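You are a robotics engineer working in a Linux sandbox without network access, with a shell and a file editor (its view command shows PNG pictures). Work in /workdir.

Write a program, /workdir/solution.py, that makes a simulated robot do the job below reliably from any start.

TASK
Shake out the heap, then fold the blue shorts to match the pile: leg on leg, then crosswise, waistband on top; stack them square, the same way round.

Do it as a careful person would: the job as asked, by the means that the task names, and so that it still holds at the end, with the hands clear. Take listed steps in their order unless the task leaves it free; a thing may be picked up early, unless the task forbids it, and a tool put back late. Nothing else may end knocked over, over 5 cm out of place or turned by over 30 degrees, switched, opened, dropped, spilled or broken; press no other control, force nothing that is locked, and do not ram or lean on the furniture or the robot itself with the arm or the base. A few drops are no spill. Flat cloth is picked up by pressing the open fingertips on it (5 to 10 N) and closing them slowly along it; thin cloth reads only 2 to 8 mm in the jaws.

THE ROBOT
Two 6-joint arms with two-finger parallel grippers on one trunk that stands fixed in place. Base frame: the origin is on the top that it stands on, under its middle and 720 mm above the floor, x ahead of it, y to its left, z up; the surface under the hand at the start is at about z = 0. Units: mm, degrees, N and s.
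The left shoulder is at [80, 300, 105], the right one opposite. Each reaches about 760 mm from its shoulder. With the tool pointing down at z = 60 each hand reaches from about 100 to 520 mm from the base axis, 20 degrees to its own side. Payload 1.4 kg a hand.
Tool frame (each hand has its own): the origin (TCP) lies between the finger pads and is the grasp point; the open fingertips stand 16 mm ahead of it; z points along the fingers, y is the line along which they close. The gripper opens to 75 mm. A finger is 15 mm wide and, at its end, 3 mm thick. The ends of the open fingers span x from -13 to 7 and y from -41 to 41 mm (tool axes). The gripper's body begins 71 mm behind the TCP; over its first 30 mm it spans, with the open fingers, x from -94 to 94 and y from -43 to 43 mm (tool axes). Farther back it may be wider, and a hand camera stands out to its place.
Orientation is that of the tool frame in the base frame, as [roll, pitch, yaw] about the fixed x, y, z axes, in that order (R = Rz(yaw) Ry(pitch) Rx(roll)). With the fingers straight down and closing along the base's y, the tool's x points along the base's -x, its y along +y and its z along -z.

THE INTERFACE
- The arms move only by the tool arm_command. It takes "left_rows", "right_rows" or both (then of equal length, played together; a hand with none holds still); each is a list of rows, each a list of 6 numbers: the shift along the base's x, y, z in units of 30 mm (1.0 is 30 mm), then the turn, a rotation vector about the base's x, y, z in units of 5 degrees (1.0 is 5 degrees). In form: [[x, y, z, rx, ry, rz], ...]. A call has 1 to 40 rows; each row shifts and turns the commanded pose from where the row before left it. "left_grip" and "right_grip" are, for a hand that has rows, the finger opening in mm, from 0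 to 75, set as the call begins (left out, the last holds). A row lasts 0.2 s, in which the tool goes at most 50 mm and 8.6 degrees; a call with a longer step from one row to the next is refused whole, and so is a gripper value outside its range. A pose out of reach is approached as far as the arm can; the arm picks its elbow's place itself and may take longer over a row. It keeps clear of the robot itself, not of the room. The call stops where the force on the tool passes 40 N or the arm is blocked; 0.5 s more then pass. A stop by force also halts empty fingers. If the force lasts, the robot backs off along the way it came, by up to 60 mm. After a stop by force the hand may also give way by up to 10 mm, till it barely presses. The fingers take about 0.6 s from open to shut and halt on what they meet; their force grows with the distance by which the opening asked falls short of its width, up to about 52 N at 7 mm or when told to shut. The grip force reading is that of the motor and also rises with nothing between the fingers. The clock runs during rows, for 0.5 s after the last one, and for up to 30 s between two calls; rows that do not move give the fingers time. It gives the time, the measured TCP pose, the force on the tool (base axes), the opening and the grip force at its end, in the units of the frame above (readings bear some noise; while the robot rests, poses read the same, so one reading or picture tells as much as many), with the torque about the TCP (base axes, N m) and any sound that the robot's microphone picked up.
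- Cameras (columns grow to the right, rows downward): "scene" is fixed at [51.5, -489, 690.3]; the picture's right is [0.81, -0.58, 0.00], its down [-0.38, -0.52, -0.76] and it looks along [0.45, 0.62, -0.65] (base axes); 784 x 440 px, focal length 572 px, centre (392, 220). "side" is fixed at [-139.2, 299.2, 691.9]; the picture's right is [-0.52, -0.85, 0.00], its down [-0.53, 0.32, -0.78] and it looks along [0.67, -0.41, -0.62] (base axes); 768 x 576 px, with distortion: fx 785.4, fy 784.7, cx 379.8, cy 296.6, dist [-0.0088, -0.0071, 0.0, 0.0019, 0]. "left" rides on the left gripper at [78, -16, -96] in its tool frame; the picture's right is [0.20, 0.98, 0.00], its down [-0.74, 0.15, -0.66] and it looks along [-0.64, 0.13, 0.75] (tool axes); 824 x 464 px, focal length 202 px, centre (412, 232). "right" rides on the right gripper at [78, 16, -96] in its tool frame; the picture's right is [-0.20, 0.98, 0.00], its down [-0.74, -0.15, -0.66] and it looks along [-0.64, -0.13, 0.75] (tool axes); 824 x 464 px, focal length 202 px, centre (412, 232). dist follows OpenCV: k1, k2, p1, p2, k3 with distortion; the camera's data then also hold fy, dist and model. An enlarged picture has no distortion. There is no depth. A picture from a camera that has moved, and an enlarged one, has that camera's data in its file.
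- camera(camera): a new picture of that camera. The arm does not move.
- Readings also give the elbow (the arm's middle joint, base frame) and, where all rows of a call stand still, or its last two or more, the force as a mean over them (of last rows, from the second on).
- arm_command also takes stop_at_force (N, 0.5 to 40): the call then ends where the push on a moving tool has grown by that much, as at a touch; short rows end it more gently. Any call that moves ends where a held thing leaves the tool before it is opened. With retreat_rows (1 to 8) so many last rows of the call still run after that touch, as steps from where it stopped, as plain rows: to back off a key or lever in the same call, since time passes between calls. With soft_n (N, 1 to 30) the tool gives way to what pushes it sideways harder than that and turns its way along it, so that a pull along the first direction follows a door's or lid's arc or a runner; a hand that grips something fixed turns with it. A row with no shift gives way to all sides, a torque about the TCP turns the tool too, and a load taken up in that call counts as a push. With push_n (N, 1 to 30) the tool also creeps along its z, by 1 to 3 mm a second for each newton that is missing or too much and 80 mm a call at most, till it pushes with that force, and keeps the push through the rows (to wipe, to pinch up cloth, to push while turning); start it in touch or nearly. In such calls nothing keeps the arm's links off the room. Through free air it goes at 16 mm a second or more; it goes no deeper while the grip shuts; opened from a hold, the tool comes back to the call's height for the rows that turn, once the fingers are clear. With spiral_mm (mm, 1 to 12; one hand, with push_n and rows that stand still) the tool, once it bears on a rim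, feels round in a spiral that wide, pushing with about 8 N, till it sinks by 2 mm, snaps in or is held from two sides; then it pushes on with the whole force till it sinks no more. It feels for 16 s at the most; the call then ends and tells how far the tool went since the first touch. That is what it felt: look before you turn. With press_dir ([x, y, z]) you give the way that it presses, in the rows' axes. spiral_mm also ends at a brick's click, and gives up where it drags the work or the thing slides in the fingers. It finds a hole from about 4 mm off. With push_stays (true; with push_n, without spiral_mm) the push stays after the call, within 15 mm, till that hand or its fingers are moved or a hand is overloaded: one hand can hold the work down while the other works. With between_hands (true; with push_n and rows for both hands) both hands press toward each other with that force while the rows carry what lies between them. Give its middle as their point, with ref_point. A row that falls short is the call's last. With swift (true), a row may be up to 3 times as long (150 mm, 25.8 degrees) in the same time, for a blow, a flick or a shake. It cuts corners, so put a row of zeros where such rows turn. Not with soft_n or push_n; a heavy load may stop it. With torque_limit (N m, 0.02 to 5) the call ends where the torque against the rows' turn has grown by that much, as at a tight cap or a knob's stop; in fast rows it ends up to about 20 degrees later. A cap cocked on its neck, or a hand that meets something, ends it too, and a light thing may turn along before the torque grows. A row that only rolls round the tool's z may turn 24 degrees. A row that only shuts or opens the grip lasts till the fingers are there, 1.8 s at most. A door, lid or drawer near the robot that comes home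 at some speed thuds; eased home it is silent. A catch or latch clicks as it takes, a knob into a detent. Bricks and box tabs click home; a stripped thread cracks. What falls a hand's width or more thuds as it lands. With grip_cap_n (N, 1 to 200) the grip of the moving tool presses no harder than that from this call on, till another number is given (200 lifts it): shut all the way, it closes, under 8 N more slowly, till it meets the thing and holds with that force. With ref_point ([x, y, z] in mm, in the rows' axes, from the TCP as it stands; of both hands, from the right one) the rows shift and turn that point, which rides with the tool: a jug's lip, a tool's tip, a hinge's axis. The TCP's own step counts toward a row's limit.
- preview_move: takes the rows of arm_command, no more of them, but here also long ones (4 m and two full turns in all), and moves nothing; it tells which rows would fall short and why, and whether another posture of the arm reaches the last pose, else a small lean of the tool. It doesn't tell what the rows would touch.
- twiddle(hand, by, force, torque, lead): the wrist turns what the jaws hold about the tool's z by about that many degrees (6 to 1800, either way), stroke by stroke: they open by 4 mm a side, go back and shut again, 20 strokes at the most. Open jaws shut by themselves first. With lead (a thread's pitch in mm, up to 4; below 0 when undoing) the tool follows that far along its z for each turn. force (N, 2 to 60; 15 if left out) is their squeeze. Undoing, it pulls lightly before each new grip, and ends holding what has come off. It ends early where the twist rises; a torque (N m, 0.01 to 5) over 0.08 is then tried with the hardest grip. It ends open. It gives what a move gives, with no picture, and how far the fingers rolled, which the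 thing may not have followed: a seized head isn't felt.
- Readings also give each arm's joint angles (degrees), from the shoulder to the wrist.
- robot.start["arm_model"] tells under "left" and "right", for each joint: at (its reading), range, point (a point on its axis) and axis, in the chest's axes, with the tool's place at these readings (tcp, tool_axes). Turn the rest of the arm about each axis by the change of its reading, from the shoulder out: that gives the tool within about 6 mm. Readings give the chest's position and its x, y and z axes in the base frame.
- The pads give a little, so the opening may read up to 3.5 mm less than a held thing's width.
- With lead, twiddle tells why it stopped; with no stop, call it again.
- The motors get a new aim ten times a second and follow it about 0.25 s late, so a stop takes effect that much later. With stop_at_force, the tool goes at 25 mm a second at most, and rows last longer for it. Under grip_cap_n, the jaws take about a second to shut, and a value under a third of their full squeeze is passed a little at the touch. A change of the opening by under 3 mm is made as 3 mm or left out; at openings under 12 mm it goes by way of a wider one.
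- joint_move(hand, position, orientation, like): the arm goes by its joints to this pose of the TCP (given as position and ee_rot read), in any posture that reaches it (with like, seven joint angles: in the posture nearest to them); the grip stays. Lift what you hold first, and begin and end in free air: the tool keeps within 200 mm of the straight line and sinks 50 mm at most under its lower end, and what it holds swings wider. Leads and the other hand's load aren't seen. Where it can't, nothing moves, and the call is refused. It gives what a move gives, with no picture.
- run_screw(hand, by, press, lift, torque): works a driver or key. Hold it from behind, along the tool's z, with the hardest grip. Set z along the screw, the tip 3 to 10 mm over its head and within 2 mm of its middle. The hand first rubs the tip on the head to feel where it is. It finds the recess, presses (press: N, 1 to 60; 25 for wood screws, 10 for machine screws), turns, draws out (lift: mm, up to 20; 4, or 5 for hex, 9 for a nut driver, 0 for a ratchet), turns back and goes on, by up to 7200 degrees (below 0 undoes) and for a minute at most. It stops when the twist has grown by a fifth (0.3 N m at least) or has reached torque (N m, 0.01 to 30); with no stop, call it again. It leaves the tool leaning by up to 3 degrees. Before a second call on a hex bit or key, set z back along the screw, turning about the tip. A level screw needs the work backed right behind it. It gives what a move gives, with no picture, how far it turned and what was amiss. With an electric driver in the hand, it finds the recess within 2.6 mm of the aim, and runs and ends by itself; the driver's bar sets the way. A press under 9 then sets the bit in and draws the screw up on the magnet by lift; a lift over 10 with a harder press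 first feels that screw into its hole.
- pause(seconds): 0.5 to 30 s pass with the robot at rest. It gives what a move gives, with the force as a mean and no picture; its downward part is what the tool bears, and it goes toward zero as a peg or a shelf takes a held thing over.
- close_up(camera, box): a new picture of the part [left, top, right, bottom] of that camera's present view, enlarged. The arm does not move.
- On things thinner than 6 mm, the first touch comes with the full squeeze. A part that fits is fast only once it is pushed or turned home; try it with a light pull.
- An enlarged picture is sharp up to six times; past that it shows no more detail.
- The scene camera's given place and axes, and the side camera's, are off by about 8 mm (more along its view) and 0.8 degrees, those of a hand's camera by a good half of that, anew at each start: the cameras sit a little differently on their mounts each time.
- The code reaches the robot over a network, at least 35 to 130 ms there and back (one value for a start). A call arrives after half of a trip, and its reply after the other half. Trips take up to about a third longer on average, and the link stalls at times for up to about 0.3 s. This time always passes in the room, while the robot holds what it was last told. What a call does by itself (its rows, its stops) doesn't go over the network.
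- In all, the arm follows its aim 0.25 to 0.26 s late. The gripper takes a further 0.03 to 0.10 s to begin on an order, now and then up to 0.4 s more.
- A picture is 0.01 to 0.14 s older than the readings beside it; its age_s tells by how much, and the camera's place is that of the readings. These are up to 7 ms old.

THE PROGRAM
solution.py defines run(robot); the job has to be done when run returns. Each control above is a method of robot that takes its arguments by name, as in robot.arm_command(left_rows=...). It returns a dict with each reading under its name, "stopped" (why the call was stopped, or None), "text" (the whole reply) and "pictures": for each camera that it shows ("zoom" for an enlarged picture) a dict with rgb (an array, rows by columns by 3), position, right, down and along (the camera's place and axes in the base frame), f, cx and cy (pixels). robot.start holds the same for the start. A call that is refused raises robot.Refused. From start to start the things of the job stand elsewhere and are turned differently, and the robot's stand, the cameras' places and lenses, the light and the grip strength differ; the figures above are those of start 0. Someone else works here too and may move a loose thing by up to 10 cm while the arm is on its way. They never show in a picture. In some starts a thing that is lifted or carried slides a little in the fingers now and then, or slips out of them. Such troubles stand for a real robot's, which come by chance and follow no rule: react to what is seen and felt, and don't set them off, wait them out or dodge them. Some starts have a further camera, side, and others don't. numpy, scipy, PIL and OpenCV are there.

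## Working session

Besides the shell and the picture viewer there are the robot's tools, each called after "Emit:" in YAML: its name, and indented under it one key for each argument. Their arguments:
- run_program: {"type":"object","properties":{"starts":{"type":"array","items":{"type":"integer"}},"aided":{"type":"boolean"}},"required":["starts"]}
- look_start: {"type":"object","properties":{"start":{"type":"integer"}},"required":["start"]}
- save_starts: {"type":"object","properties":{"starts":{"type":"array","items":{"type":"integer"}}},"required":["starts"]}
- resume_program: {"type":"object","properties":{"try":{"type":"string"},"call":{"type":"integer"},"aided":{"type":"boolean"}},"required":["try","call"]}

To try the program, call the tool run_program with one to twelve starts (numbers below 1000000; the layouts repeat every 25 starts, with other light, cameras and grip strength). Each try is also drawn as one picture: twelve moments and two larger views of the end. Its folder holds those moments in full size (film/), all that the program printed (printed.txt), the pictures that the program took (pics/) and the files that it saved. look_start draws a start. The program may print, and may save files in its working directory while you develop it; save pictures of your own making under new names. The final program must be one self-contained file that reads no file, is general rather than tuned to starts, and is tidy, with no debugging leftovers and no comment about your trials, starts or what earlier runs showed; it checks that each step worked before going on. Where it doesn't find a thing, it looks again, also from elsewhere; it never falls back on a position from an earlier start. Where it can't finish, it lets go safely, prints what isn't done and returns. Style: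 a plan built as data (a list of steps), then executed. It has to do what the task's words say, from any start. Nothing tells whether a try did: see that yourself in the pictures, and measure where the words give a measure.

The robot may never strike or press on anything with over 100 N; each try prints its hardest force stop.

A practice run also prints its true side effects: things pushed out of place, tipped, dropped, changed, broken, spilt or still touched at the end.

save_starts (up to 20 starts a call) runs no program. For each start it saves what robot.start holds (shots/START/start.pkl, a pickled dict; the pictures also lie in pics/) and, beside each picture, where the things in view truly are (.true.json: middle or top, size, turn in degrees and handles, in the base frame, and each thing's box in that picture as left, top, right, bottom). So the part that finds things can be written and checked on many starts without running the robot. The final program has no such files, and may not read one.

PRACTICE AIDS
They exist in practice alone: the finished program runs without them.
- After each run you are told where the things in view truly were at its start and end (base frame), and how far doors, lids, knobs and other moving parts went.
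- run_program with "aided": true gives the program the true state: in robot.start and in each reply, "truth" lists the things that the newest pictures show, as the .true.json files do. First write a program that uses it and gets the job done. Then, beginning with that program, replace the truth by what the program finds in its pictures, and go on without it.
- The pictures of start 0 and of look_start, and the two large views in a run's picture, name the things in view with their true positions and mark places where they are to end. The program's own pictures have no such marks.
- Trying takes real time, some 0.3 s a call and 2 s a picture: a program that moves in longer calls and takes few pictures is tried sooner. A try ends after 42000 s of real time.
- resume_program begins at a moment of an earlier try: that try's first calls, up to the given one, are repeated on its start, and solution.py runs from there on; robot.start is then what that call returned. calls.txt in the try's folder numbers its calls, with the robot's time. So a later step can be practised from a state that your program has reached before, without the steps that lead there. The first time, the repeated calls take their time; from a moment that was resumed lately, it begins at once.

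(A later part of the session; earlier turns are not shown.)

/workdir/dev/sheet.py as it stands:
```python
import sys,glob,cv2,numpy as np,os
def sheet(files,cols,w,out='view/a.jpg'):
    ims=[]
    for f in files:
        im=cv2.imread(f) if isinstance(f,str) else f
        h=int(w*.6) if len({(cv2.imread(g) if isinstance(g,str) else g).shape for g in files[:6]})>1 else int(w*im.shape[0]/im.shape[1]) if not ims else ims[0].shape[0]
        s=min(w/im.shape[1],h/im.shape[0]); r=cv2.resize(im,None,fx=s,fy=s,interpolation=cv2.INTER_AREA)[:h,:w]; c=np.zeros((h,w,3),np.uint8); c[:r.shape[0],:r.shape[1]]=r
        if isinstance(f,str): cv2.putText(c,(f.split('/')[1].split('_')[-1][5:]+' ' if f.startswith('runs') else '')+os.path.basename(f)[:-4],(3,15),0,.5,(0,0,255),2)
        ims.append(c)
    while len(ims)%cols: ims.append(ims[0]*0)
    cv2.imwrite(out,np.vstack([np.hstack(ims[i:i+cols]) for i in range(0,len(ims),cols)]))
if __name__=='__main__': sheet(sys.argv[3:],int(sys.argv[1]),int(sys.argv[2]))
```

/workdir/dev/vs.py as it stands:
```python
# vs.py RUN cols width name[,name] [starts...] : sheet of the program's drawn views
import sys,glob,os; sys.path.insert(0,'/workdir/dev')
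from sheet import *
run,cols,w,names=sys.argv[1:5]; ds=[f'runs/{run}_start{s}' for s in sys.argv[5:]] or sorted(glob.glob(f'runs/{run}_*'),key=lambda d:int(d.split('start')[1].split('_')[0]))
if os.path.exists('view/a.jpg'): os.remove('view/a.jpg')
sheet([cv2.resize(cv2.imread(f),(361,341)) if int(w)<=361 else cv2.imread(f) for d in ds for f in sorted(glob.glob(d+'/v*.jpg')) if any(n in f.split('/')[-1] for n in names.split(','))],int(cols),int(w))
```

Emit:
run_program:
  starts: [125,129,130,131,132,134,135,136,140,142,145,148]
  aided: true

```text
start 125: the program ran to its end; ended at 170 s after 108 calls; force stops 0; side effects: none; picture: runs/015_start125/film.png
truly, at the start (base frame, mm): blue shorts middle [412.0, 127.0, 34.0], its own corners (two of the hem, then the upper outer ends) [[454.0, 108.0, 1.0], [472.0, 237.0, 1.0], [370.0, 257.0, 5.0], [314.0, 117.0, 2.0]], the middle of its top edge [407.0, 205.0, 1.0], 18% lying open; folded shorts middle [438.0, -299.0, 34.0], turned 93.0 degrees; folded shorts middle [457.0, -297.0, 18.0], turned 91.0 degrees; clothes board middle [443.0, -302.0, 5.0], turned 92.0 degrees
truly, at the end (base frame, mm): blue shorts middle [334.0, 122.0, 14.0], its own corners (two of the hem, then the upper outer ends) [[526.0, -103.0, 15.0], [534.0, 253.0, 4.0], [226.0, 255.0, 2.0], [182.0, -15.0, 3.0]], the middle of its top edge [238.0, 122.0, 15.0], 57% lying open; folded shorts middle [438.0, -299.0, 34.0], turned 93.0 degrees; folded shorts middle [457.0, -297.0, 18.0], turned 91.0 degrees; clothes board middle [443.0, -302.0, 5.0], turned 92.0 degrees
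the cloth no longer lies where it was seen

start 129: the program ran to its end; ended at 124 s after 79 calls; force stops 0; side effects: none; picture: runs/015_start129/film.png
truly, at the start (base frame, mm): blue shorts middle [409.0, 94.0, 34.0], its own corners (two of the hem, then the upper outer ends) [[453.0, 77.0, 1.0], [462.0, 207.0, 1.0], [358.0, 220.0, 5.0], [313.0, 77.0, 2.0]], the middle of its top edge [399.0, 171.0, 1.0], 18% lying open; folded shorts middle [433.0, -359.0, 34.0], turned 89.0 degrees; folded shorts middle [453.0, -360.0, 18.0], turned 86.0 degrees; clothes board middle [437.0, -363.0, 5.0], turned 88.0 degrees
truly, at the end (base frame, mm): blue shorts middle [328.0, 40.0, 9.0], its own corners (two of the hem, then the upper outer ends) [[549.0, -178.0, 9.0], [504.0, 303.0, 9.0], [181.0, 183.0, 10.0], [173.0, -120.0, 2.0]], the middle of its top edge [209.0, 44.0, 14.0], 65% lying open; folded shorts middle [433.0, -359.0, 34.0], turned 89.0 degrees; folded shorts middle [453.0, -360.0, 18.0], turned 86.0 degrees; clothes board middle [437.0, -363.0, 5.0], turned 88.0 degrees
the arms were stopped (stopped in row 1 (right hand): the held thing left the tool; the commanded pose is now the measured one)

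start 130: the program ran to its end; ended at 182 s after 114 calls; force stops 0; side effects: none; picture: runs/015_start130/film.png
truly, at the start (base frame, mm): blue shorts middle [441.0, 187.0, 34.0], its own corners (two of the hem, then the upper outer ends) [[485.0, 170.0, 1.0], [494.0, 299.0, 1.0], [391.0, 313.0, 5.0], [344.0, 171.0, 2.0]], the middle of its top edge [432.0, 264.0, 1.0], 18% lying open; folded shorts middle [404.0, -276.0, 34.0], turned 93.0 degrees; folded shorts middle [423.0, -274.0, 18.0], turned 90.0 degrees; clothes board middle [408.0, -280.0, 5.0], turned 92.0 degrees; clay pot middle [400.0, -730.0, 43.0], turned 90.0 degrees
truly, at the end (base frame, mm): blue shorts middle [426.0, -312.0, 55.0], its own corners (two of the hem, then the upper outer ends) [[334.0, -218.0, 54.0], [376.0, -218.0, 46.0], [271.0, -260.0, 93.0], [266.0, -248.0, 54.0]], the middle of its top edge [283.0, -411.0, 56.0], 28% lying open; clay pot middle [400.0, -730.0, 43.0], turned 90.0 degrees; table gas stove middle [30.0, -670.0, 50.0], turned -90.0 degrees; folded shorts middle [404.0, -276.0, 34.0], turned 93.0 degrees; folded shorts middle [423.0, -274.0, 18.0], turned 90.0 degrees; clothes board middle [408.0, -280.0, 5.0], turned 92.0 degrees; table gas stove cartridge cover middle [22.0, -790.0, 92.0], turned to -0.0 degrees (shut 0.0, open 110.0)
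truly, parts that move: table gas stove cartridge cover turns from 0 (shut) to 110 (open) degrees: -0 at the start, -0 to -0 on the way, -0 at the end

start 131: the program ran to its end; ended at 171 s after 110 calls; force stops 0; side effects: none; picture: runs/015_start131/film.png
truly, at the start (base frame, mm): blue shorts middle [399.0, 113.0, 34.0], its own corners (two of the hem, then the upper outer ends) [[440.0, 91.0, 1.0], [467.0, 218.0, 1.0], [367.0, 246.0, 5.0], [301.0, 111.0, 2.0]], the middle of its top edge [401.0, 191.0, 1.0], 18% lying open; folded shorts middle [441.0, -354.0, 34.0], turned 97.0 degrees; folded shorts middle [459.0, -355.0, 18.0], turned 94.0 degrees; clothes board middle [446.0, -358.0, 5.0], turned 96.0 degrees
truly, at the end (base frame, mm): blue shorts middle [319.0, 128.0, 20.0], its own corners (two of the hem, then the upper outer ends) [[499.0, -43.0, 13.0], [363.0, 70.0, 1.0], [325.0, 149.0, 10.0], [313.0, 166.0, 32.0]], the middle of its top edge [227.0, 195.0, 14.0], 35% lying open; folded shorts middle [441.0, -354.0, 34.0], turned 97.0 degrees; folded shorts middle [459.0, -355.0, 18.0], turned 94.0 degrees; clothes board middle [446.0, -358.0, 5.0], turned 96.0 degrees
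the legs do not lie on each other

start 132: the program ran to its end; ended at 130 s after 80 calls; force stops 0; side effects: none; picture: runs/015_start132/film.png
truly, at the start (base frame, mm): blue shorts middle [342.0, 94.0, 34.0], its own corners (two of the hem, then the upper outer ends) [[389.0, 92.0, 1.0], [355.0, 218.0, 1.0], [253.0, 197.0, 5.0], [256.0, 47.0, 2.0]], the middle of its top edge [308.0, 164.0, 1.0], 18% lying open; folded shorts middle [338.0, -361.0, 34.0], turned 94.0 degrees; folded shorts middle [357.0, -360.0, 18.0], turned 91.0 degrees; clothes board middle [342.0, -365.0, 5.0], turned 92.0 degrees
truly, at the end (base frame, mm): blue shorts middle [325.0, 88.0, 12.0], its own corners (two of the hem, then the upper outer ends) [[506.0, -143.0, 12.0], [581.0, 195.0, 10.0], [234.0, 115.0, 7.0], [177.0, -45.0, 8.0]], the middle of its top edge [173.0, 133.0, 1.0], 55% lying open; folded shorts middle [338.0, -361.0, 34.0], turned 94.0 degrees; folded shorts middle [357.0, -360.0, 18.0], turned 91.0 degrees; clothes board middle [342.0, -365.0, 5.0], turned 92.0 degrees

start 134: the program ran to its end; ended at 125 s after 80 calls; force stops 0; side effects: none; picture: runs/015_start134/film.png
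truly, at the start (base frame, mm): blue shorts middle [402.0, 141.0, 34.0], its own corners (two of the hem, then the upper outer ends) [[440.0, 114.0, 1.0], [484.0, 236.0, 1.0], [388.0, 277.0, 5.0], [305.0, 152.0, 2.0]], the middle of its top edge [414.0, 219.0, 1.0], 18% lying open; folded shorts middle [449.0, -299.0, 34.0], turned 91.0 degrees; folded shorts middle [469.0, -296.0, 18.0], turned 88.0 degrees; clothes board middle [453.0, -303.0, 5.0], turned 90.0 degrees
truly, at the end (base frame, mm): blue shorts middle [328.0, 106.0, 9.0], its own corners (two of the hem, then the upper outer ends) [[540.0, -73.0, 19.0], [524.0, 359.0, 12.0], [173.0, 264.0, 6.0], [153.0, -54.0, 1.0]], the middle of its top edge [202.0, 113.0, 1.0], 68% lying open; folded shorts middle [449.0, -299.0, 34.0], turned 91.0 degrees; folded shorts middle [469.0, -296.0, 18.0], turned 88.0 degrees; clothes board middle [453.0, -303.0, 5.0], turned 90.0 degrees
the arms were stopped (stopped in row 1 (right hand): the held thing left the tool; the commanded pose is now the measured one)

start 135: the program ran to its end; ended at 195 s after 124 calls; force stops 0; side effects: none; picture: runs/015_start135/film.png
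truly, at the start (base frame, mm): blue shorts middle [437.0, 148.0, 34.0], its own corners (two of the hem, then the upper outer ends) [[476.0, 123.0, 1.0], [512.0, 248.0, 1.0], [414.0, 283.0, 5.0], [339.0, 153.0, 2.0]], the middle of its top edge [443.0, 226.0, 1.0], 18% lying open; folded shorts middle [450.0, -295.0, 34.0], turned 93.0 degrees; folded shorts middle [469.0, -293.0, 18.0], turned 90.0 degrees; clothes board middle [454.0, -298.0, 5.0], turned 92.0 degrees
truly, at the end (base frame, mm): blue shorts middle [478.0, -317.0, 55.0], its own corners (two of the hem, then the upper outer ends) [[426.0, -199.0, 56.0], [432.0, -210.0, 46.0], [325.0, -271.0, 85.0], [301.0, -270.0, 59.0]], the middle of its top edge [333.0, -418.0, 58.0], 29% lying open; table gas stove middle [80.0, -720.0, 50.0], turned -90.0 degrees; folded shorts middle [450.0, -295.0, 34.0], turned 93.0 degrees; folded shorts middle [469.0, -293.0, 18.0], turned 90.0 degrees; clay pot middle [450.0, -780.0, 43.0], turned 90.0 degrees; clothes board middle [454.0, -298.0, 5.0], turned 92.0 degrees

start 136: the program ran to its end; ended at 140 s after 85 calls; force stops 0; side effects: none; picture: runs/015_start136/film.png
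truly, at the start (base frame, mm): blue shorts middle [462.0, 167.0, 34.0], its own corners (two of the hem, then the upper outer ends) [[508.0, 167.0, 1.0], [471.0, 292.0, 1.0], [369.0, 267.0, 5.0], [377.0, 117.0, 2.0]], the middle of its top edge [425.0, 236.0, 1.0], 18% lying open; folded shorts middle [388.0, -271.0, 34.0], turned 94.0 degrees; folded shorts middle [407.0, -270.0, 18.0], turned 91.0 degrees; clothes board middle [393.0, -274.0, 5.0], turned 93.0 degrees; clay pot middle [400.0, -730.0, 43.0], turned 90.0 degrees
truly, at the end (base frame, mm): blue shorts middle [302.0, 200.0, 15.0], its own corners (two of the hem, then the upper outer ends) [[509.0, 33.0, 10.0], [352.0, 322.0, 1.0], [213.0, 260.0, 5.0], [181.0, 19.0, 11.0]], the middle of its top edge [187.0, 181.0, 3.0], 45% lying open; folded shorts middle [388.0, -271.0, 34.0], turned 94.0 degrees; folded shorts middle [407.0, -270.0, 18.0], turned 91.0 degrees; clothes board middle [393.0, -274.0, 5.0], turned 93.0 degrees

start 140: the program ran to its end; ended at 211 s after 138 calls; force stops 0; side effects: none; picture: runs/015_start140/film.png
truly, at the start (base frame, mm): blue shorts middle [388.0, 185.0, 34.0], its own corners (two of the hem, then the upper outer ends) [[435.0, 182.0, 1.0], [406.0, 309.0, 1.0], [304.0, 292.0, 5.0], [300.0, 142.0, 2.0]], the middle of its top edge [357.0, 257.0, 1.0], 18% lying open; folded shorts middle [334.0, -343.0, 34.0], turned 92.0 degrees; folded shorts middle [354.0, -340.0, 18.0], turned 89.0 degrees; clothes board middle [339.0, -347.0, 5.0], turned 90.0 degrees
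truly, at the end (base frame, mm): blue shorts middle [367.0, -377.0, 55.0], its own corners (two of the hem, then the upper outer ends) [[283.0, -287.0, 48.0], [318.0, -272.0, 46.0], [215.0, -307.0, 60.0], [204.0, -338.0, 62.0]], the middle of its top edge [244.0, -459.0, 59.0], 28% lying open; folded shorts middle [335.0, -343.0, 34.0], turned 92.0 degrees; folded shorts middle [354.0, -340.0, 18.0], turned 89.0 degrees; clothes board middle [339.0, -347.0, 5.0], turned 90.0 degrees; clay pot middle [350.0, -780.0, 43.0], turned 90.0 degrees

start 142: the program ran to its end; ended at 127 s after 80 calls; force stops 0; side effects: none; picture: runs/015_start142/film.png
truly, at the start (base frame, mm): blue shorts middle [395.0, 225.0, 34.0], its own corners (two of the hem, then the upper outer ends) [[438.0, 207.0, 1.0], [449.0, 337.0, 1.0], [346.0, 352.0, 5.0], [298.0, 210.0, 2.0]], the middle of its top edge [386.0, 302.0, 1.0], 18% lying open; folded shorts middle [387.0, -245.0, 34.0], turned 88.0 degrees; folded shorts middle [408.0, -246.0, 18.0], turned 85.0 degrees; clothes board middle [391.0, -248.0, 5.0], turned 87.0 degrees; clay pot middle [400.0, -730.0, 43.0], turned 90.0 degrees
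truly, at the end (base frame, mm): blue shorts middle [309.0, 171.0, 11.0], its own corners (two of the hem, then the upper outer ends) [[518.0, -31.0, 12.0], [484.0, 302.0, 10.0], [164.0, 308.0, 1.0], [182.0, 15.0, 2.0]], the middle of its top edge [213.0, 169.0, 27.0], 53% lying open; folded shorts middle [387.0, -245.0, 34.0], turned 88.0 degrees; folded shorts middle [408.0, -246.0, 18.0], turned 85.0 degrees; clothes board middle [391.0, -248.0, 5.0], turned 87.0 degrees
truly, parts that move: table gas stove cartridge cover turns from 0 (shut) to 110 (open) degrees: -0 at the start, -0 to -0 on the way, -0 at the end
the arms were stopped (stopped in row 1 (left hand): the held thing left the tool; the commanded pose is now the measured one)

start 145: the program ran to its end; ended at 137 s after 85 calls; force stops 0; side effects: none; picture: runs/015_start145/film.png
truly, at the start (base frame, mm): blue shorts middle [472.0, 200.0, 34.0], its own corners (two of the hem, then the upper outer ends) [[517.0, 189.0, 1.0], [510.0, 319.0, 1.0], [406.0, 319.0, 5.0], [378.0, 172.0, 2.0]], the middle of its top edge [452.0, 276.0, 1.0], 18% lying open; folded shorts middle [394.0, -249.0, 34.0], turned 89.0 degrees; folded shorts middle [414.0, -249.0, 18.0], turned 87.0 degrees; clothes board middle [398.0, -253.0, 5.0], turned 88.0 degrees; clay pot middle [400.0, -730.0, 43.0], turned 90.0 degrees
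truly, at the end (base frame, mm): blue shorts middle [391.0, 370.0, 19.0], its own corners (two of the hem, then the upper outer ends) [[404.0, 206.0, 2.0], [409.0, 253.0, 2.0], [415.0, 470.0, -92.0], [316.0, 470.0, -54.0]], the middle of its top edge [354.0, 454.0, 21.0], 25% lying open; folded shorts middle [394.0, -249.0, 34.0], turned 89.0 degrees; folded shorts middle [414.0, -249.0, 18.0], turned 87.0 degrees; clothes board middle [398.0, -253.0, 5.0], turned 88.0 degrees
truly, parts that move: table gas stove cartridge cover turns from 0 (shut) to 110 (open) degrees: -0 at the start, -0 to -0 on the way, -0 at the end
the arms were stopped (stopped in row 20 (right hand): the held thing left the tool; the commanded pose is now the measured one)

start 148: the program ran to its end; ended at 144 s after 85 calls; force stops 0; side effects: none; picture: runs/015_start148/film.png
truly, at the start (base frame, mm): blue shorts middle [423.0, 211.0, 34.0], its own corners (two of the hem, then the upper outer ends) [[469.0, 217.0, 1.0], [414.0, 335.0, 1.0], [318.0, 297.0, 5.0], [347.0, 150.0, 2.0]], the middle of its top edge [377.0, 274.0, 1.0], 18% lying open; folded shorts middle [439.0, -284.0, 34.0], turned 90.0 degrees; folded shorts middle [459.0, -283.0, 18.0], turned 87.0 degrees; clothes board middle [443.0, -288.0, 5.0], turned 89.0 degrees; clay pot middle [450.0, -680.0, 43.0], turned 90.0 degrees; table gas stove middle [80.0, -620.0, 50.0], turned -90.0 degrees
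truly, at the end (base frame, mm): blue shorts middle [317.0, 171.0, 16.0], its own corners (two of the hem, then the upper outer ends) [[514.0, -7.0, 15.0], [411.0, 219.0, 4.0], [210.0, 197.0, 7.0], [172.0, 48.0, 11.0]], the middle of its top edge [164.0, 201.0, 17.0], 43% lying open; folded shorts middle [439.0, -284.0, 34.0], turned 90.0 degrees; folded shorts middle [459.0, -283.0, 18.0], turned 87.0 degrees; clothes board middle [443.0, -288.0, 5.0], turned 89.0 degrees
truly, parts that move: table gas stove cartridge cover turns from 0 (shut) to 110 (open) degrees: -0 at the start, -0 to -0 on the way, -0 at the end
```

```bash
cd /workdir && python3 dev/vs.py 015 6 300 spread0 && cp view/a.jpg view/b.jpg && python3 dev/vs.py 015 6 300 spread1,spread2; for s in 125 129 130 131 132 134 135 136 140 142 145 148; do echo "== $s"; grep -E "^(VARIANT|TRY|AID|TROUBLE|span)" runs/015_start$s/log.txt | sed 's/array//g; s/  */ /g' | cut -c1-150; done
```

```text
== 125
VARIANT {'shut': 'fast', 'open': 75, 'forces': (5, 9, 14, 19), 'peel': 70, 'corner': (90, 10, 8), 'shake': 0, 'brush': 25}
TRY 6 {0: (1.5, 38, 5.0, ([1.1, 6.3, 2.4]))}
TRY 6 {1: (1.5, 50, 4.3, ([ 3.6, -1.7, 5.3]))}
span 232.77955166362145
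TRY 6 {0: (1.5, 40, 3.7, ([8.2, 0. , 3.7])), 1: (1.5, 40, 2.2, ([8.2, 4.1, 6.8]))}
span 300.1441042680592
AID
TRY 6 {0: (1.5, 40, 9.3, ([ 5.3, -0.2, 0.6])), 1: (1.5, 40, 2.5, ([4.6, 4.1, 6.7]))}
span 274.92578674925113
TRY 6 {0: (1.5, 40, 8.1, ([-3.9, 1.6, 2. ]))}
TROUBLE the cloth no longer lies where it was seen
== 129
VARIANT {'shut': 'steps', 'open': 75, 'forces': (5, 9, 14, 19), 'peel': 70, 'corner': (90, 10, 8), 'shake': 0, 'brush': 45}
TRY 6 {0: (1.5, 38, 4.6, ([-1.7, 9. , 2.7]))}
TRY 6 {1: (1.5, 50, 3.4, ([-1.3, -0.1, 3.4]))}
span 233.76304084766326
TRY 6 {0: (1.5, 40, 3.0, ([9. , 1.3, 2.3])), 1: (1.5, 40, 4.0, ([ 8.8, -0.4, 4.5]))}
span 335.6572484643694
TROUBLE the arms were stopped (stopped in row 1 (right hand): the held thing left the tool; the commanded pose is now the measured one)
== 130
VARIANT {'shut': 7, 'open': 56, 'forces': (5, 9, 14, 19), 'peel': 70, 'corner': (0, 14, 0), 'shake': 0, 'brush': 25}
TRY 6 {0: (1.5, 38, 6.8, ([-0.9, 6.2, 1.8]))}
TRY 6 {1: (1.5, 50, 3.3, ([-6.1, -1.5, 4.8]))}
span 248.2600841612853
TRY 6 {0: (1.5, 40, 2.2, ([-4. , -5.6, 5.8])), 1: (1.5, 40, 2.9, ([2.2, 8.5, 3.2]))}
span 327.57335536298007
TRY 5 {0: (3.5, 56, 7.9, ([ 8.2, -4.8, 6.7])), 1: (3.5, 66, 4.8, ([3.3, 0.1, 5.7]))}
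span 380.1999279542339
TRY 5 {0: (6.5, 56, 7.0, ([-9.8, 0.1, 4.3])), 1: (6.5, 56, 9.5, ([17.3, 8.3, 6.8]))}
== 131
VARIANT {'shut': 25, 'open': 75, 'forces': (5, 9, 14, 19), 'peel': 70, 'corner': (0, 14, 0), 'shake': 1, 'brush': 45}
TRY 6 {0: (1.5, 38, 4.8, ([-1.1, 5.4, 2.6]))}
TRY 6 {1: (1.5, 50, 2.9, ([-3.6, 2.2, 4.8]))}
span 236.0506339780731
TRY 6 {0: (1.5, 40, 2.9, ([-0.9, -9.9, 2.5])), 1: (1.5, 40, 2.9, ([0.9, 7.2, 4.3]))}
span 312.6682141729243
TRY 5 {0: (3.5, 75, 9.4, ([ 8.4, 1. , 11.9])), 1: (3.5, 46, 2.4, ([ 0.1, -0. , 4.8]))}
TRY 9 {1: (3.5, 46, 2.6, ([1.2, 1.7, 3.7]))}
TRY 14 {1: (3.5, 46, 2.7, ([1.2, 0.9, 3.1]))}
TRY 19 {1: (3.5, 46, 2.4, ([-0.5, -0.6, 0.1]))}
span 281.9221232683237
TROUBLE the legs do not lie on each other
== 132
VARIANT {'shut': 'fast', 'open': 75, 'forces': (5, 9, 14, 19), 'peel': 70, 'corner': (90, 10, 8), 'shake': 1, 'brush': 25}
TRY 6 {0: (1.5, 38, 5.2, ([-1. , 11.3, 2.3]))}
TRY 6 {1: (1.5, 50, 4.4, ([-3.7, 0.3, 4. ]))}
span 232.2492850889547
AID
TRY 6 {0: (1.5, 40, 4.4, ([ 6.7, -1.3, 3.9])), 1: (1.5, 40, 2.9, ([ 9.5, -0.2, 6.6]))}
span 217.1973756004343
AID
TRY 6 {0: (1.5, 40, 3.9, ([ 6.2, -1.6, 3.8])), 1: (1.5, 40, 3.4, ([7.3, 1.8, 6.2]))}
span 211.9071431319577
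== 134
VARIANT {'shut': 'steps', 'open': 56, 'forces': (5, 9, 14, 19), 'peel': 70, 'corner': (90, 10, 8), 'shake': 1, 'brush': 45}
TRY 6 {0: (1.5, 38, 4.2, ([2.5, 4.4, 2.6]))}
TRY 6 {1: (1.5, 50, 3.1, ([-4.8, 2.4, 5.2]))}
span 246.24334611225092
TRY 6 {0: (1.5, 40, 3.1, ([9.6, 0.1, 1.8])), 1: (1.5, 40, 8.8, ([11.5, -2.9, 3.6]))}
span 344.65806322671364
TROUBLE the arms were stopped (stopped in row 1 (right hand): the held thing left the tool; the commanded pose is now the measured one)
== 135
VARIANT {'shut': 7, 'open': 75, 'forces': (5, 9, 14, 19), 'peel': 100, 'corner': (0, 14, 0), 'shake': 0, 'brush': 25}
TRY 6 {0: (1.5, 38, 4.8, ([2.4, 4.8, 2.5]))}
TRY 6 {1: (1.5, 50, 3.2, ([-4.5, -0.5, 4.8]))}
span 243.87561274546678
TRY 6 {0: (1.5, 40, 3.0, ([ 1. , -8.5, 3.5])), 1: (1.5, 40, 3.0, ([1.6, 7. , 3. ]))}
span 316.7952098585249
TRY 5 {0: (3.5, 75, 8.2, ([ 9.7, -1.4, 8.3])), 1: (3.5, 75, 3.2, ([1.3, 0.8, 7.9]))}
TRY 9 {1: (3.5, 75, 3.2, ([4.6, 1.1, 6.4]))}
TRY 14 {1: (3.5, 75, 4.9, ([3.5, 0.5, 4.6]))}
span 397.95041617811034
TRY 5 {0: (6.5, 75, 8.9, ([-25.4, -0.4, 3.3])), 1: (6.5, 75, 8.0, ([21.9, 8.7, 5.8]))}
== 136
VARIANT {'shut': 25, 'open': 75, 'forces': (5, 9, 14, 19), 'peel': 100, 'corner': (0, 14, 0), 'shake': 0, 'brush': 45}
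TRY 6 {0: (1.5, 38, 8.0, ([-4.8, 6.4, 1.6]))}
TRY 6 {1: (1.5, 50, 3.4, ([0.5, 0.8, 3.5]))}
span 231.10755206164362
TRY 6 {0: (1.5, 40, 7.4, ([ 1.5, -10.1, 4.6])), 1: (1.5, 40, 2.9, ([ 0.8, 10.7, 3.4]))}
span 256.46033720020034
TRY 6 {0: (1.5, 40, 8.6, ([ -3.5, -14.6, 8.5])), 1: (1.5, 40, 3.0, ([ 2. , 10.2, 4. ]))}
span 264.93377764147056
== 140
VARIANT {'shut': 'fast', 'open': 56, 'forces': (5, 9, 14, 19), 'peel': 100, 'corner': (90, 10, 8), 'shake': 0, 'brush': 25}
TRY 6 {0: (1.5, 38, 4.8, ([-3.9, 10.9, 3.2]))}
TRY 6 {1: (1.5, 50, 4.0, ([-2.7, -2.1, 2.7]))}
span 244.7790818982405
TRY 6 {0: (1.5, 40, 2.7, ([5.5, 0.5, 4.4])), 1: (1.5, 40, 2.5, ([10. , -0. , 3.7]))}
span 337.7169837845798
TRY 5 {0: (3.5, 56, 6.9, ([ 9.1, -3.9, 10.6])), 1: (3.5, 46, 3.4, ([-3.4, -0.5, 4. ]))}
TRY 9 {1: (3.5, 46, 3.1, ([-3.3, -0.2, 2.7]))}
TRY 14 {1: (3.5, 46, 3.1, ([-3.8, -0.5, 1.2]))}
TRY 19 {1: (3.5, 46, 4.2, ([-2.5, -1.3, 0.9]))}
span 394.68599057987564
TRY 5 {0: (6.5, 56, 3.6, ([-19.2, -2.7, 5. ])), 1: (6.5, 56, 3.6, ([15.9, 8.7, 5. ]))}
TRY 9 {0: (6.5, 56, 3.4, ([-17.9, -2.4, 4.1])), 1: (6.5, 56, 3.6, ([17.3, 9.8, 4.1]))}
TRY 14 {0: (6.5, 56, 3.4, ([-18.7, -2.6, 3.7])), 1: (6.5, 56, 3.8, ([17.1, 9.1, 2.5]))}
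TRY 19 {0: (6.5, 56, 4.2, ([-17.6, -1. , 1.9])), 1: (6.5, 56, 4.2, ([21.4, 9.1, 2. ]))}
== 142
VARIANT {'shut': 'steps', 'open': 75, 'forces': (5, 9, 14, 19), 'peel': 100, 'corner': (90, 10, 8), 'shake': 1, 'brush': 45}
TRY 6 {0: (1.5, 38, 4.8, ([1.5, 4.8, 2. ]))}
TRY 6 {1: (1.5, 50, 3.4, ([0.2, 7.6, 9.1]))}
span 249.03064536369664
TRY 6 {0: (1.5, 40, 5.5, ([7.3, 2.4, 2.3])), 1: (1.5, 40, 3.8, ([4.9, 0.3, 7.5]))}
span 324.59207817809505
TROUBLE the arms were stopped (stopped in row 1 (left hand): the held thing left the tool; the commanded pose is now the measured one)
== 145
VARIANT {'shut': 7, 'open': 75, 'forces': (5, 9, 14, 19), 'peel': 100, 'corner': (0, 14, 0), 'shake': 1, 'brush': 25}
TRY 6 {0: (1.5, 38, 8.0, ([-0.5, 8.3, 2. ]))}
TRY 6 {1: (1.5, 50, 4.4, ([-7.7, -0.5, 5.3]))}
span 244.66348219266703
TRY 6 {0: (1.5, 40, 2.8, ([ 4.3, -5.1, 4.3])), 1: (1.5, 40, 3.2, ([0.9, 8.5, 4.1]))}
span 329.5950544529699
TRY 5 {0: (3.5, 75, 6.8, ([ 9.9, -1.7, 7. ])), 1: (3.5, 75, 3.2, ([2.8, 9.3, 9.9]))}
TRY 9 {1: (3.5, 75, 4.0, ([3.4, 9.9, 7.6]))}
TROUBLE the arms were stopped (stopped in row 20 (right hand): the held thing left the tool; the commanded pose is now the measured one)
== 148
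VARIANT {'shut': 25, 'open': 56, 'forces': (5, 9, 14, 19), 'peel': 100, 'corner': (0, 14, 0), 'shake': 1, 'brush': 45}
TRY 6 {0: (1.5, 38, 4.8, ([-5.7, 8.4, 2.7]))}
TRY 6 {1: (1.5, 50, 3.0, ([-6.9, 3.3, 2.1]))}
span 228.1199127985671
AID
TRY 6 {0: (1.5, 40, 7.6, ([ -0.1, -11.4, 7. ])), 1: (1.5, 40, 3.1, ([2.5, 9.5, 3.9]))}
span 210.2447057678407
AID
TRY 6 {0: (1.5, 40, 4.8, ([-1.9, -3.7, 4.7])), 1: (1.5, 40, 3.1, ([ 1.9, 11.1, 4. ]))}
span 168.6262157183441
```

View /workdir/view/b.jpg

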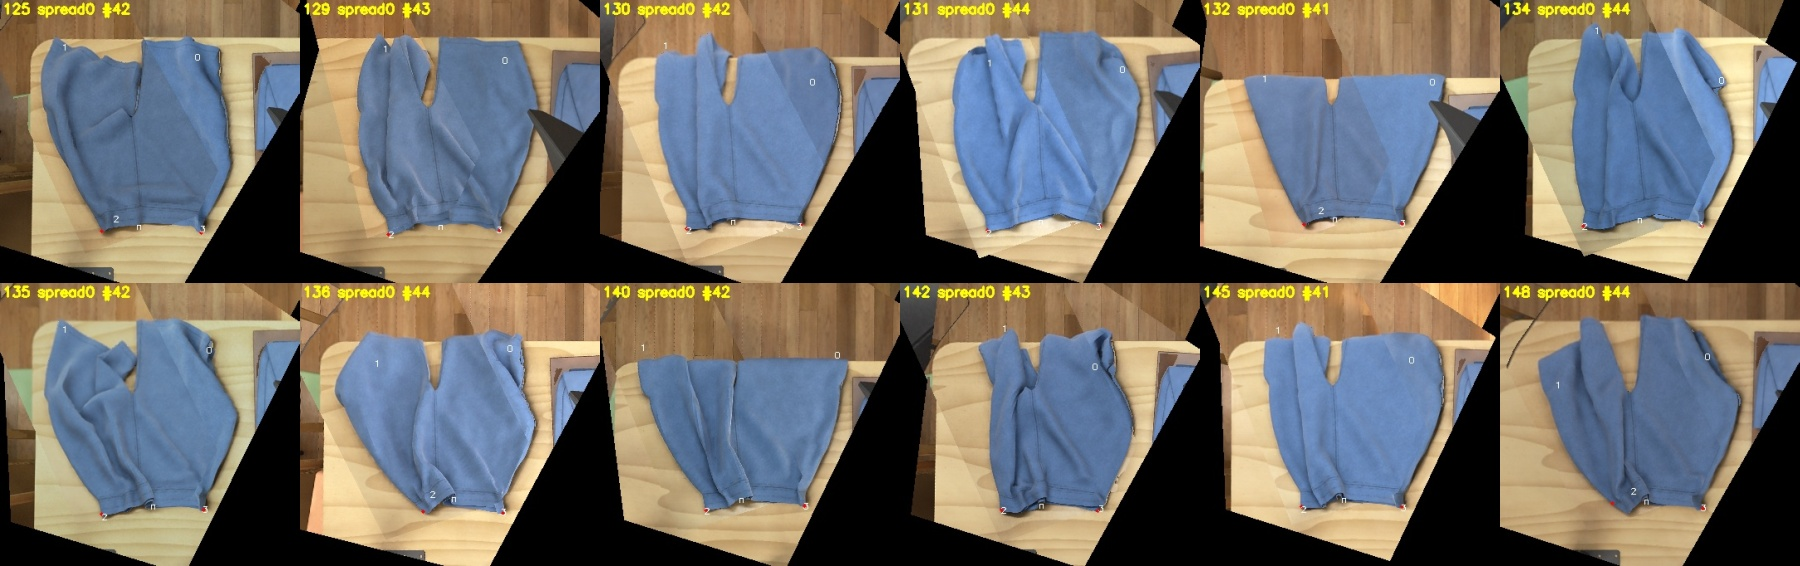

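View /workdir/view/a.jpg

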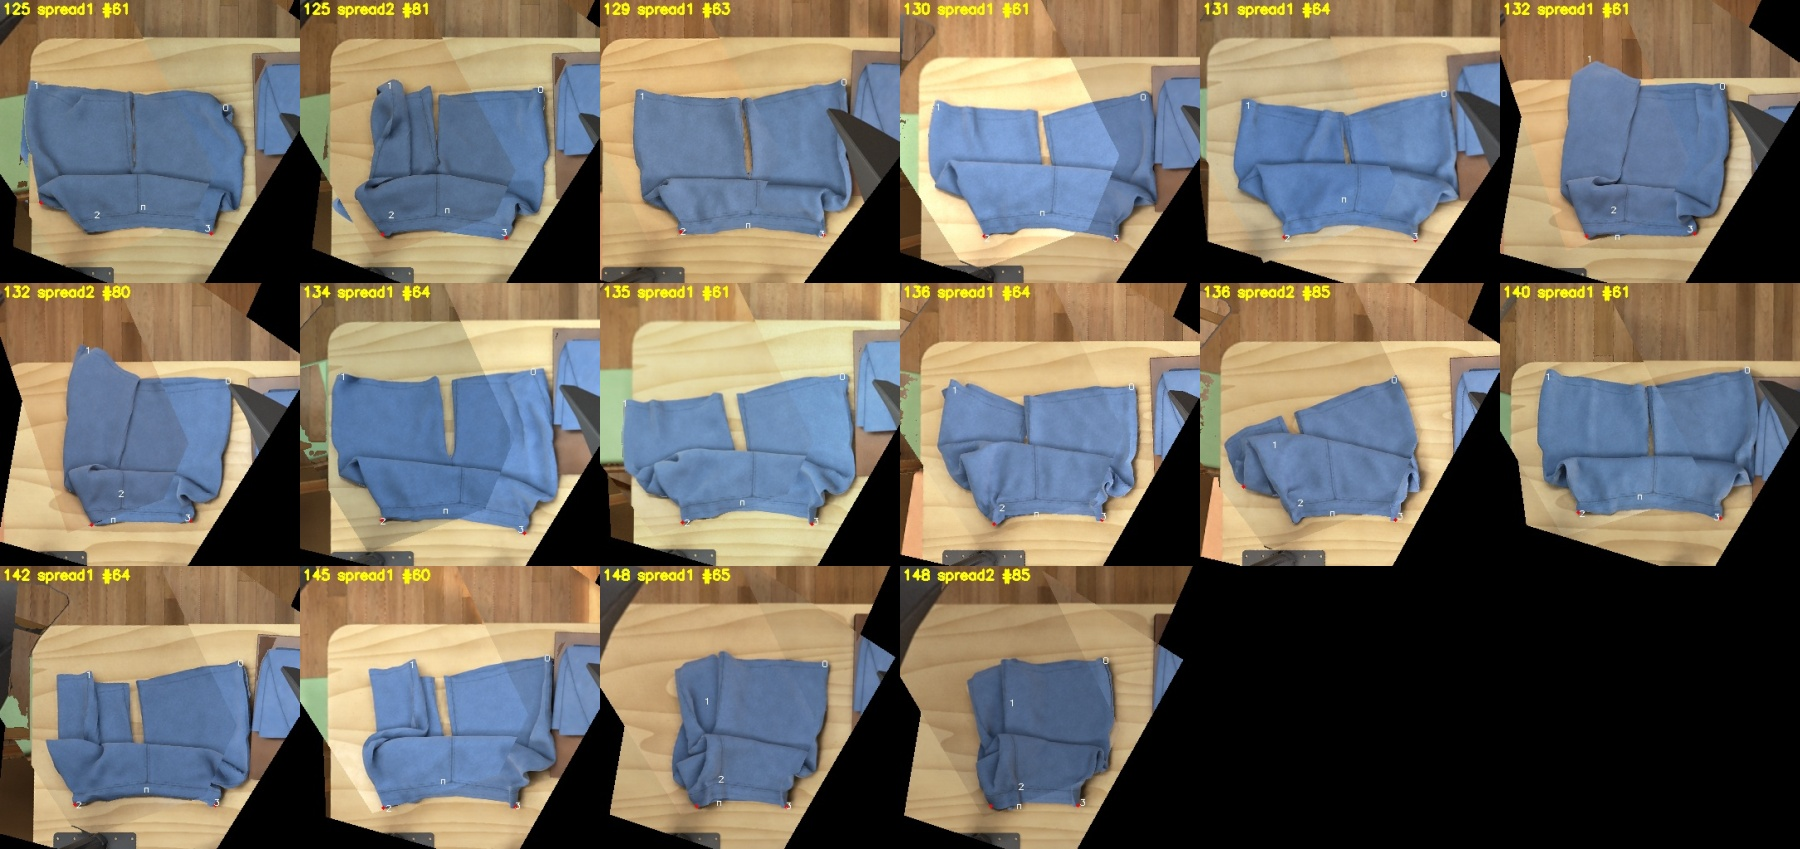

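```bash
cd /workdir && python3 dev/vs.py 015 4 450 MI,half,end 130 135 140 131 145; for s in 130 135 140; do echo == $s; grep -E "^(halved|grips|placed|pile| \[)" runs/015_start$s/log.txt | cut -c1-200; done; awk '/^TRY 5/{f=1} f' runs/015_start145/log.txt | grep -v camera | cut -c1-220 | head -20
```

```text
== 130
pile Frame(origin=array([ 277.3, -425.5]), angle=np.float64(2.278936297014809)) 0.9670512820512821
halved Frame(origin=array([198.8, 359.9]), angle=np.float64(-78.8921138770519)) 0.9131786573950255 5.372676880051437 260.3220673636063
grips [[266.  226.8]
 [263.1  41.9]]
placed [[246.4 209.8]
 [230.2  37.1]] [65.3 60.4]
== 135
pile Frame(origin=array([ 319.6, -440.9]), angle=np.float64(1.8023863178274553)) 0.9449623292044439
halved Frame(origin=array([199.4, 349.3]), angle=np.float64(-81.50115778445537)) 0.9351091732806486 3.817034339122594 260.55280615245016
grips [[264.6 211.4]
 [262.6  44.8]]
placed [[228.6 191.9]
 [227.4  43.7]] [65.4 61.1]
== 140
pile Frame(origin=array([ 202.9, -491.5]), angle=np.float64(0.4888296807449706)) 0.9554721701063165
halved Frame(origin=array([172.4, 289. ]), angle=np.float64(-78.09818517230379)) 0.9235126540347158 -0.441969268674076 267.06237313864114
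grips [[265.4 225.7]
 [263.5  40.4]]
placed [[240.7 209.3]
 [240.4  37.6]] [63.8 55.3]
TRY 5 {0: (3.5, 75, 6.8, array([ 9.9, -1.7,  7. ])), 1: (3.5, 75, 3.2, array([2.8, 9.3, 9.9]))}
#71 t=114.4 real=1687 cpu=0.00 1 {'right_grip': 74.85834080211347} L[241. 158.  20.] F[-2.  2. 11.] w6.8/50 R[450. 185.  16.] F[-2. -0.  5.] w74.4/0 n[235 160  19] 
#72 t=115.8 real=1725 cpu=0.03 4  L[241. 158.  20.] F[-0.  2. 12.] w6.8/49 R[448. 184.  15.] F[-0.  3. 12.] w74.4/0 n[235 160  19] 
pressed {1: array([3.4, 7.8, 8.2])}
#73 t=120.7 real=1863 cpu=0.00 1 {'right_grip': 0, 'grip_cap_n': 7} L[241. 158.  20.] F[-1.  2. 12.] w6.8/49 R[448. 187.  14.] F[-1.  0. 12.] w14.8/5 n[235 160  19] 
#74 t=122.0 real=1898 cpu=0.00 1 {'right_grip': 0, 'grip_cap_n': 200} L[241. 158.  20.] F[-1.  1. 11.] w6.8/49 R[448. 186.  14.] F[-2. -2. 10.] w4.0/16 n[235 160  19] 
TRY 9 {1: (3.5, 75, 4.0, array([3.4, 9.9, 7.6]))}
#76 t=123.5 real=1937 cpu=0.07 4  L[238. 156.  49.] F[ 1.  0. -0.] w6.4/48 R[445. 187.  25.] F[2. 4. 1.] w4.0/15 n[231 159  45] 
#77 t=128.3 real=2031 cpu=0.34 20 {'swift': True} L[370. 391. 385.] F[-0.  0. -3.] w6.4/47 R[389. -23. 396.] F[ 1. -0.  1.] w0.0/45 n[371 389 390] STOP stopped in row 20 (right hand): the held thing left the tool; the co
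TROUBLE the arms were stopped (stopped in row 20 (right hand): the held thing left the tool; the commanded pose is now the measured one)
#78 t=129.5 real=2048 cpu=0.00 1 {'left_grip': 45, 'right_grip': 45} L[370. 390. 384.] F[1. 0. 0.] w45.2/0 R[389. -23. 396.] F[-0.  1.  0.] w45.2/0 n[355 455  22] 
#79 t=131.0 real=2069 cpu=0.06 4  L[367. 392. 441.] F[ 0. -1. -0.] w45.2/0 R[391. -22. 446.] F[1. 1. 2.] w45.2/0 n[354 454  21] 
#80 t=134.9 real=2082 cpu=0.06 16 {'left_grip': 75, 'right_grip': 75, 'swift': True} L[251. 182. 483.] F[-0.  0.  1.] w75.2/0 R[ 422. -296.  404.] F[2. 0. 3.] w75.2/0 n[354 454  21] 
#81 t=135.7 real=2083 cpu=0.00 1  L[251. 181. 484.] F[0. 0. 2.] w75.2/0 R[ 420. -296.  404.] F[ 2. -1.  2.] w75.2/0 n[354 454  21] 
#84 t=None real=2090 cpu=1.25 close_up left [510, 122, 685, 316] ([[404, 206, 2], [409, 253, 2], [415, 470, -92], [316, 470, -54], [354, 454, 21]], 0.25, 86.0)
#85 t=None real=2091 cpu=0.00 close_up right [56, 0, 291, 131] ([[404, 206, 2], [409, 253, 2], [415, 470, -92], [316, 470, -54], [354, 454, 21]], 0.25, 86.0)
```

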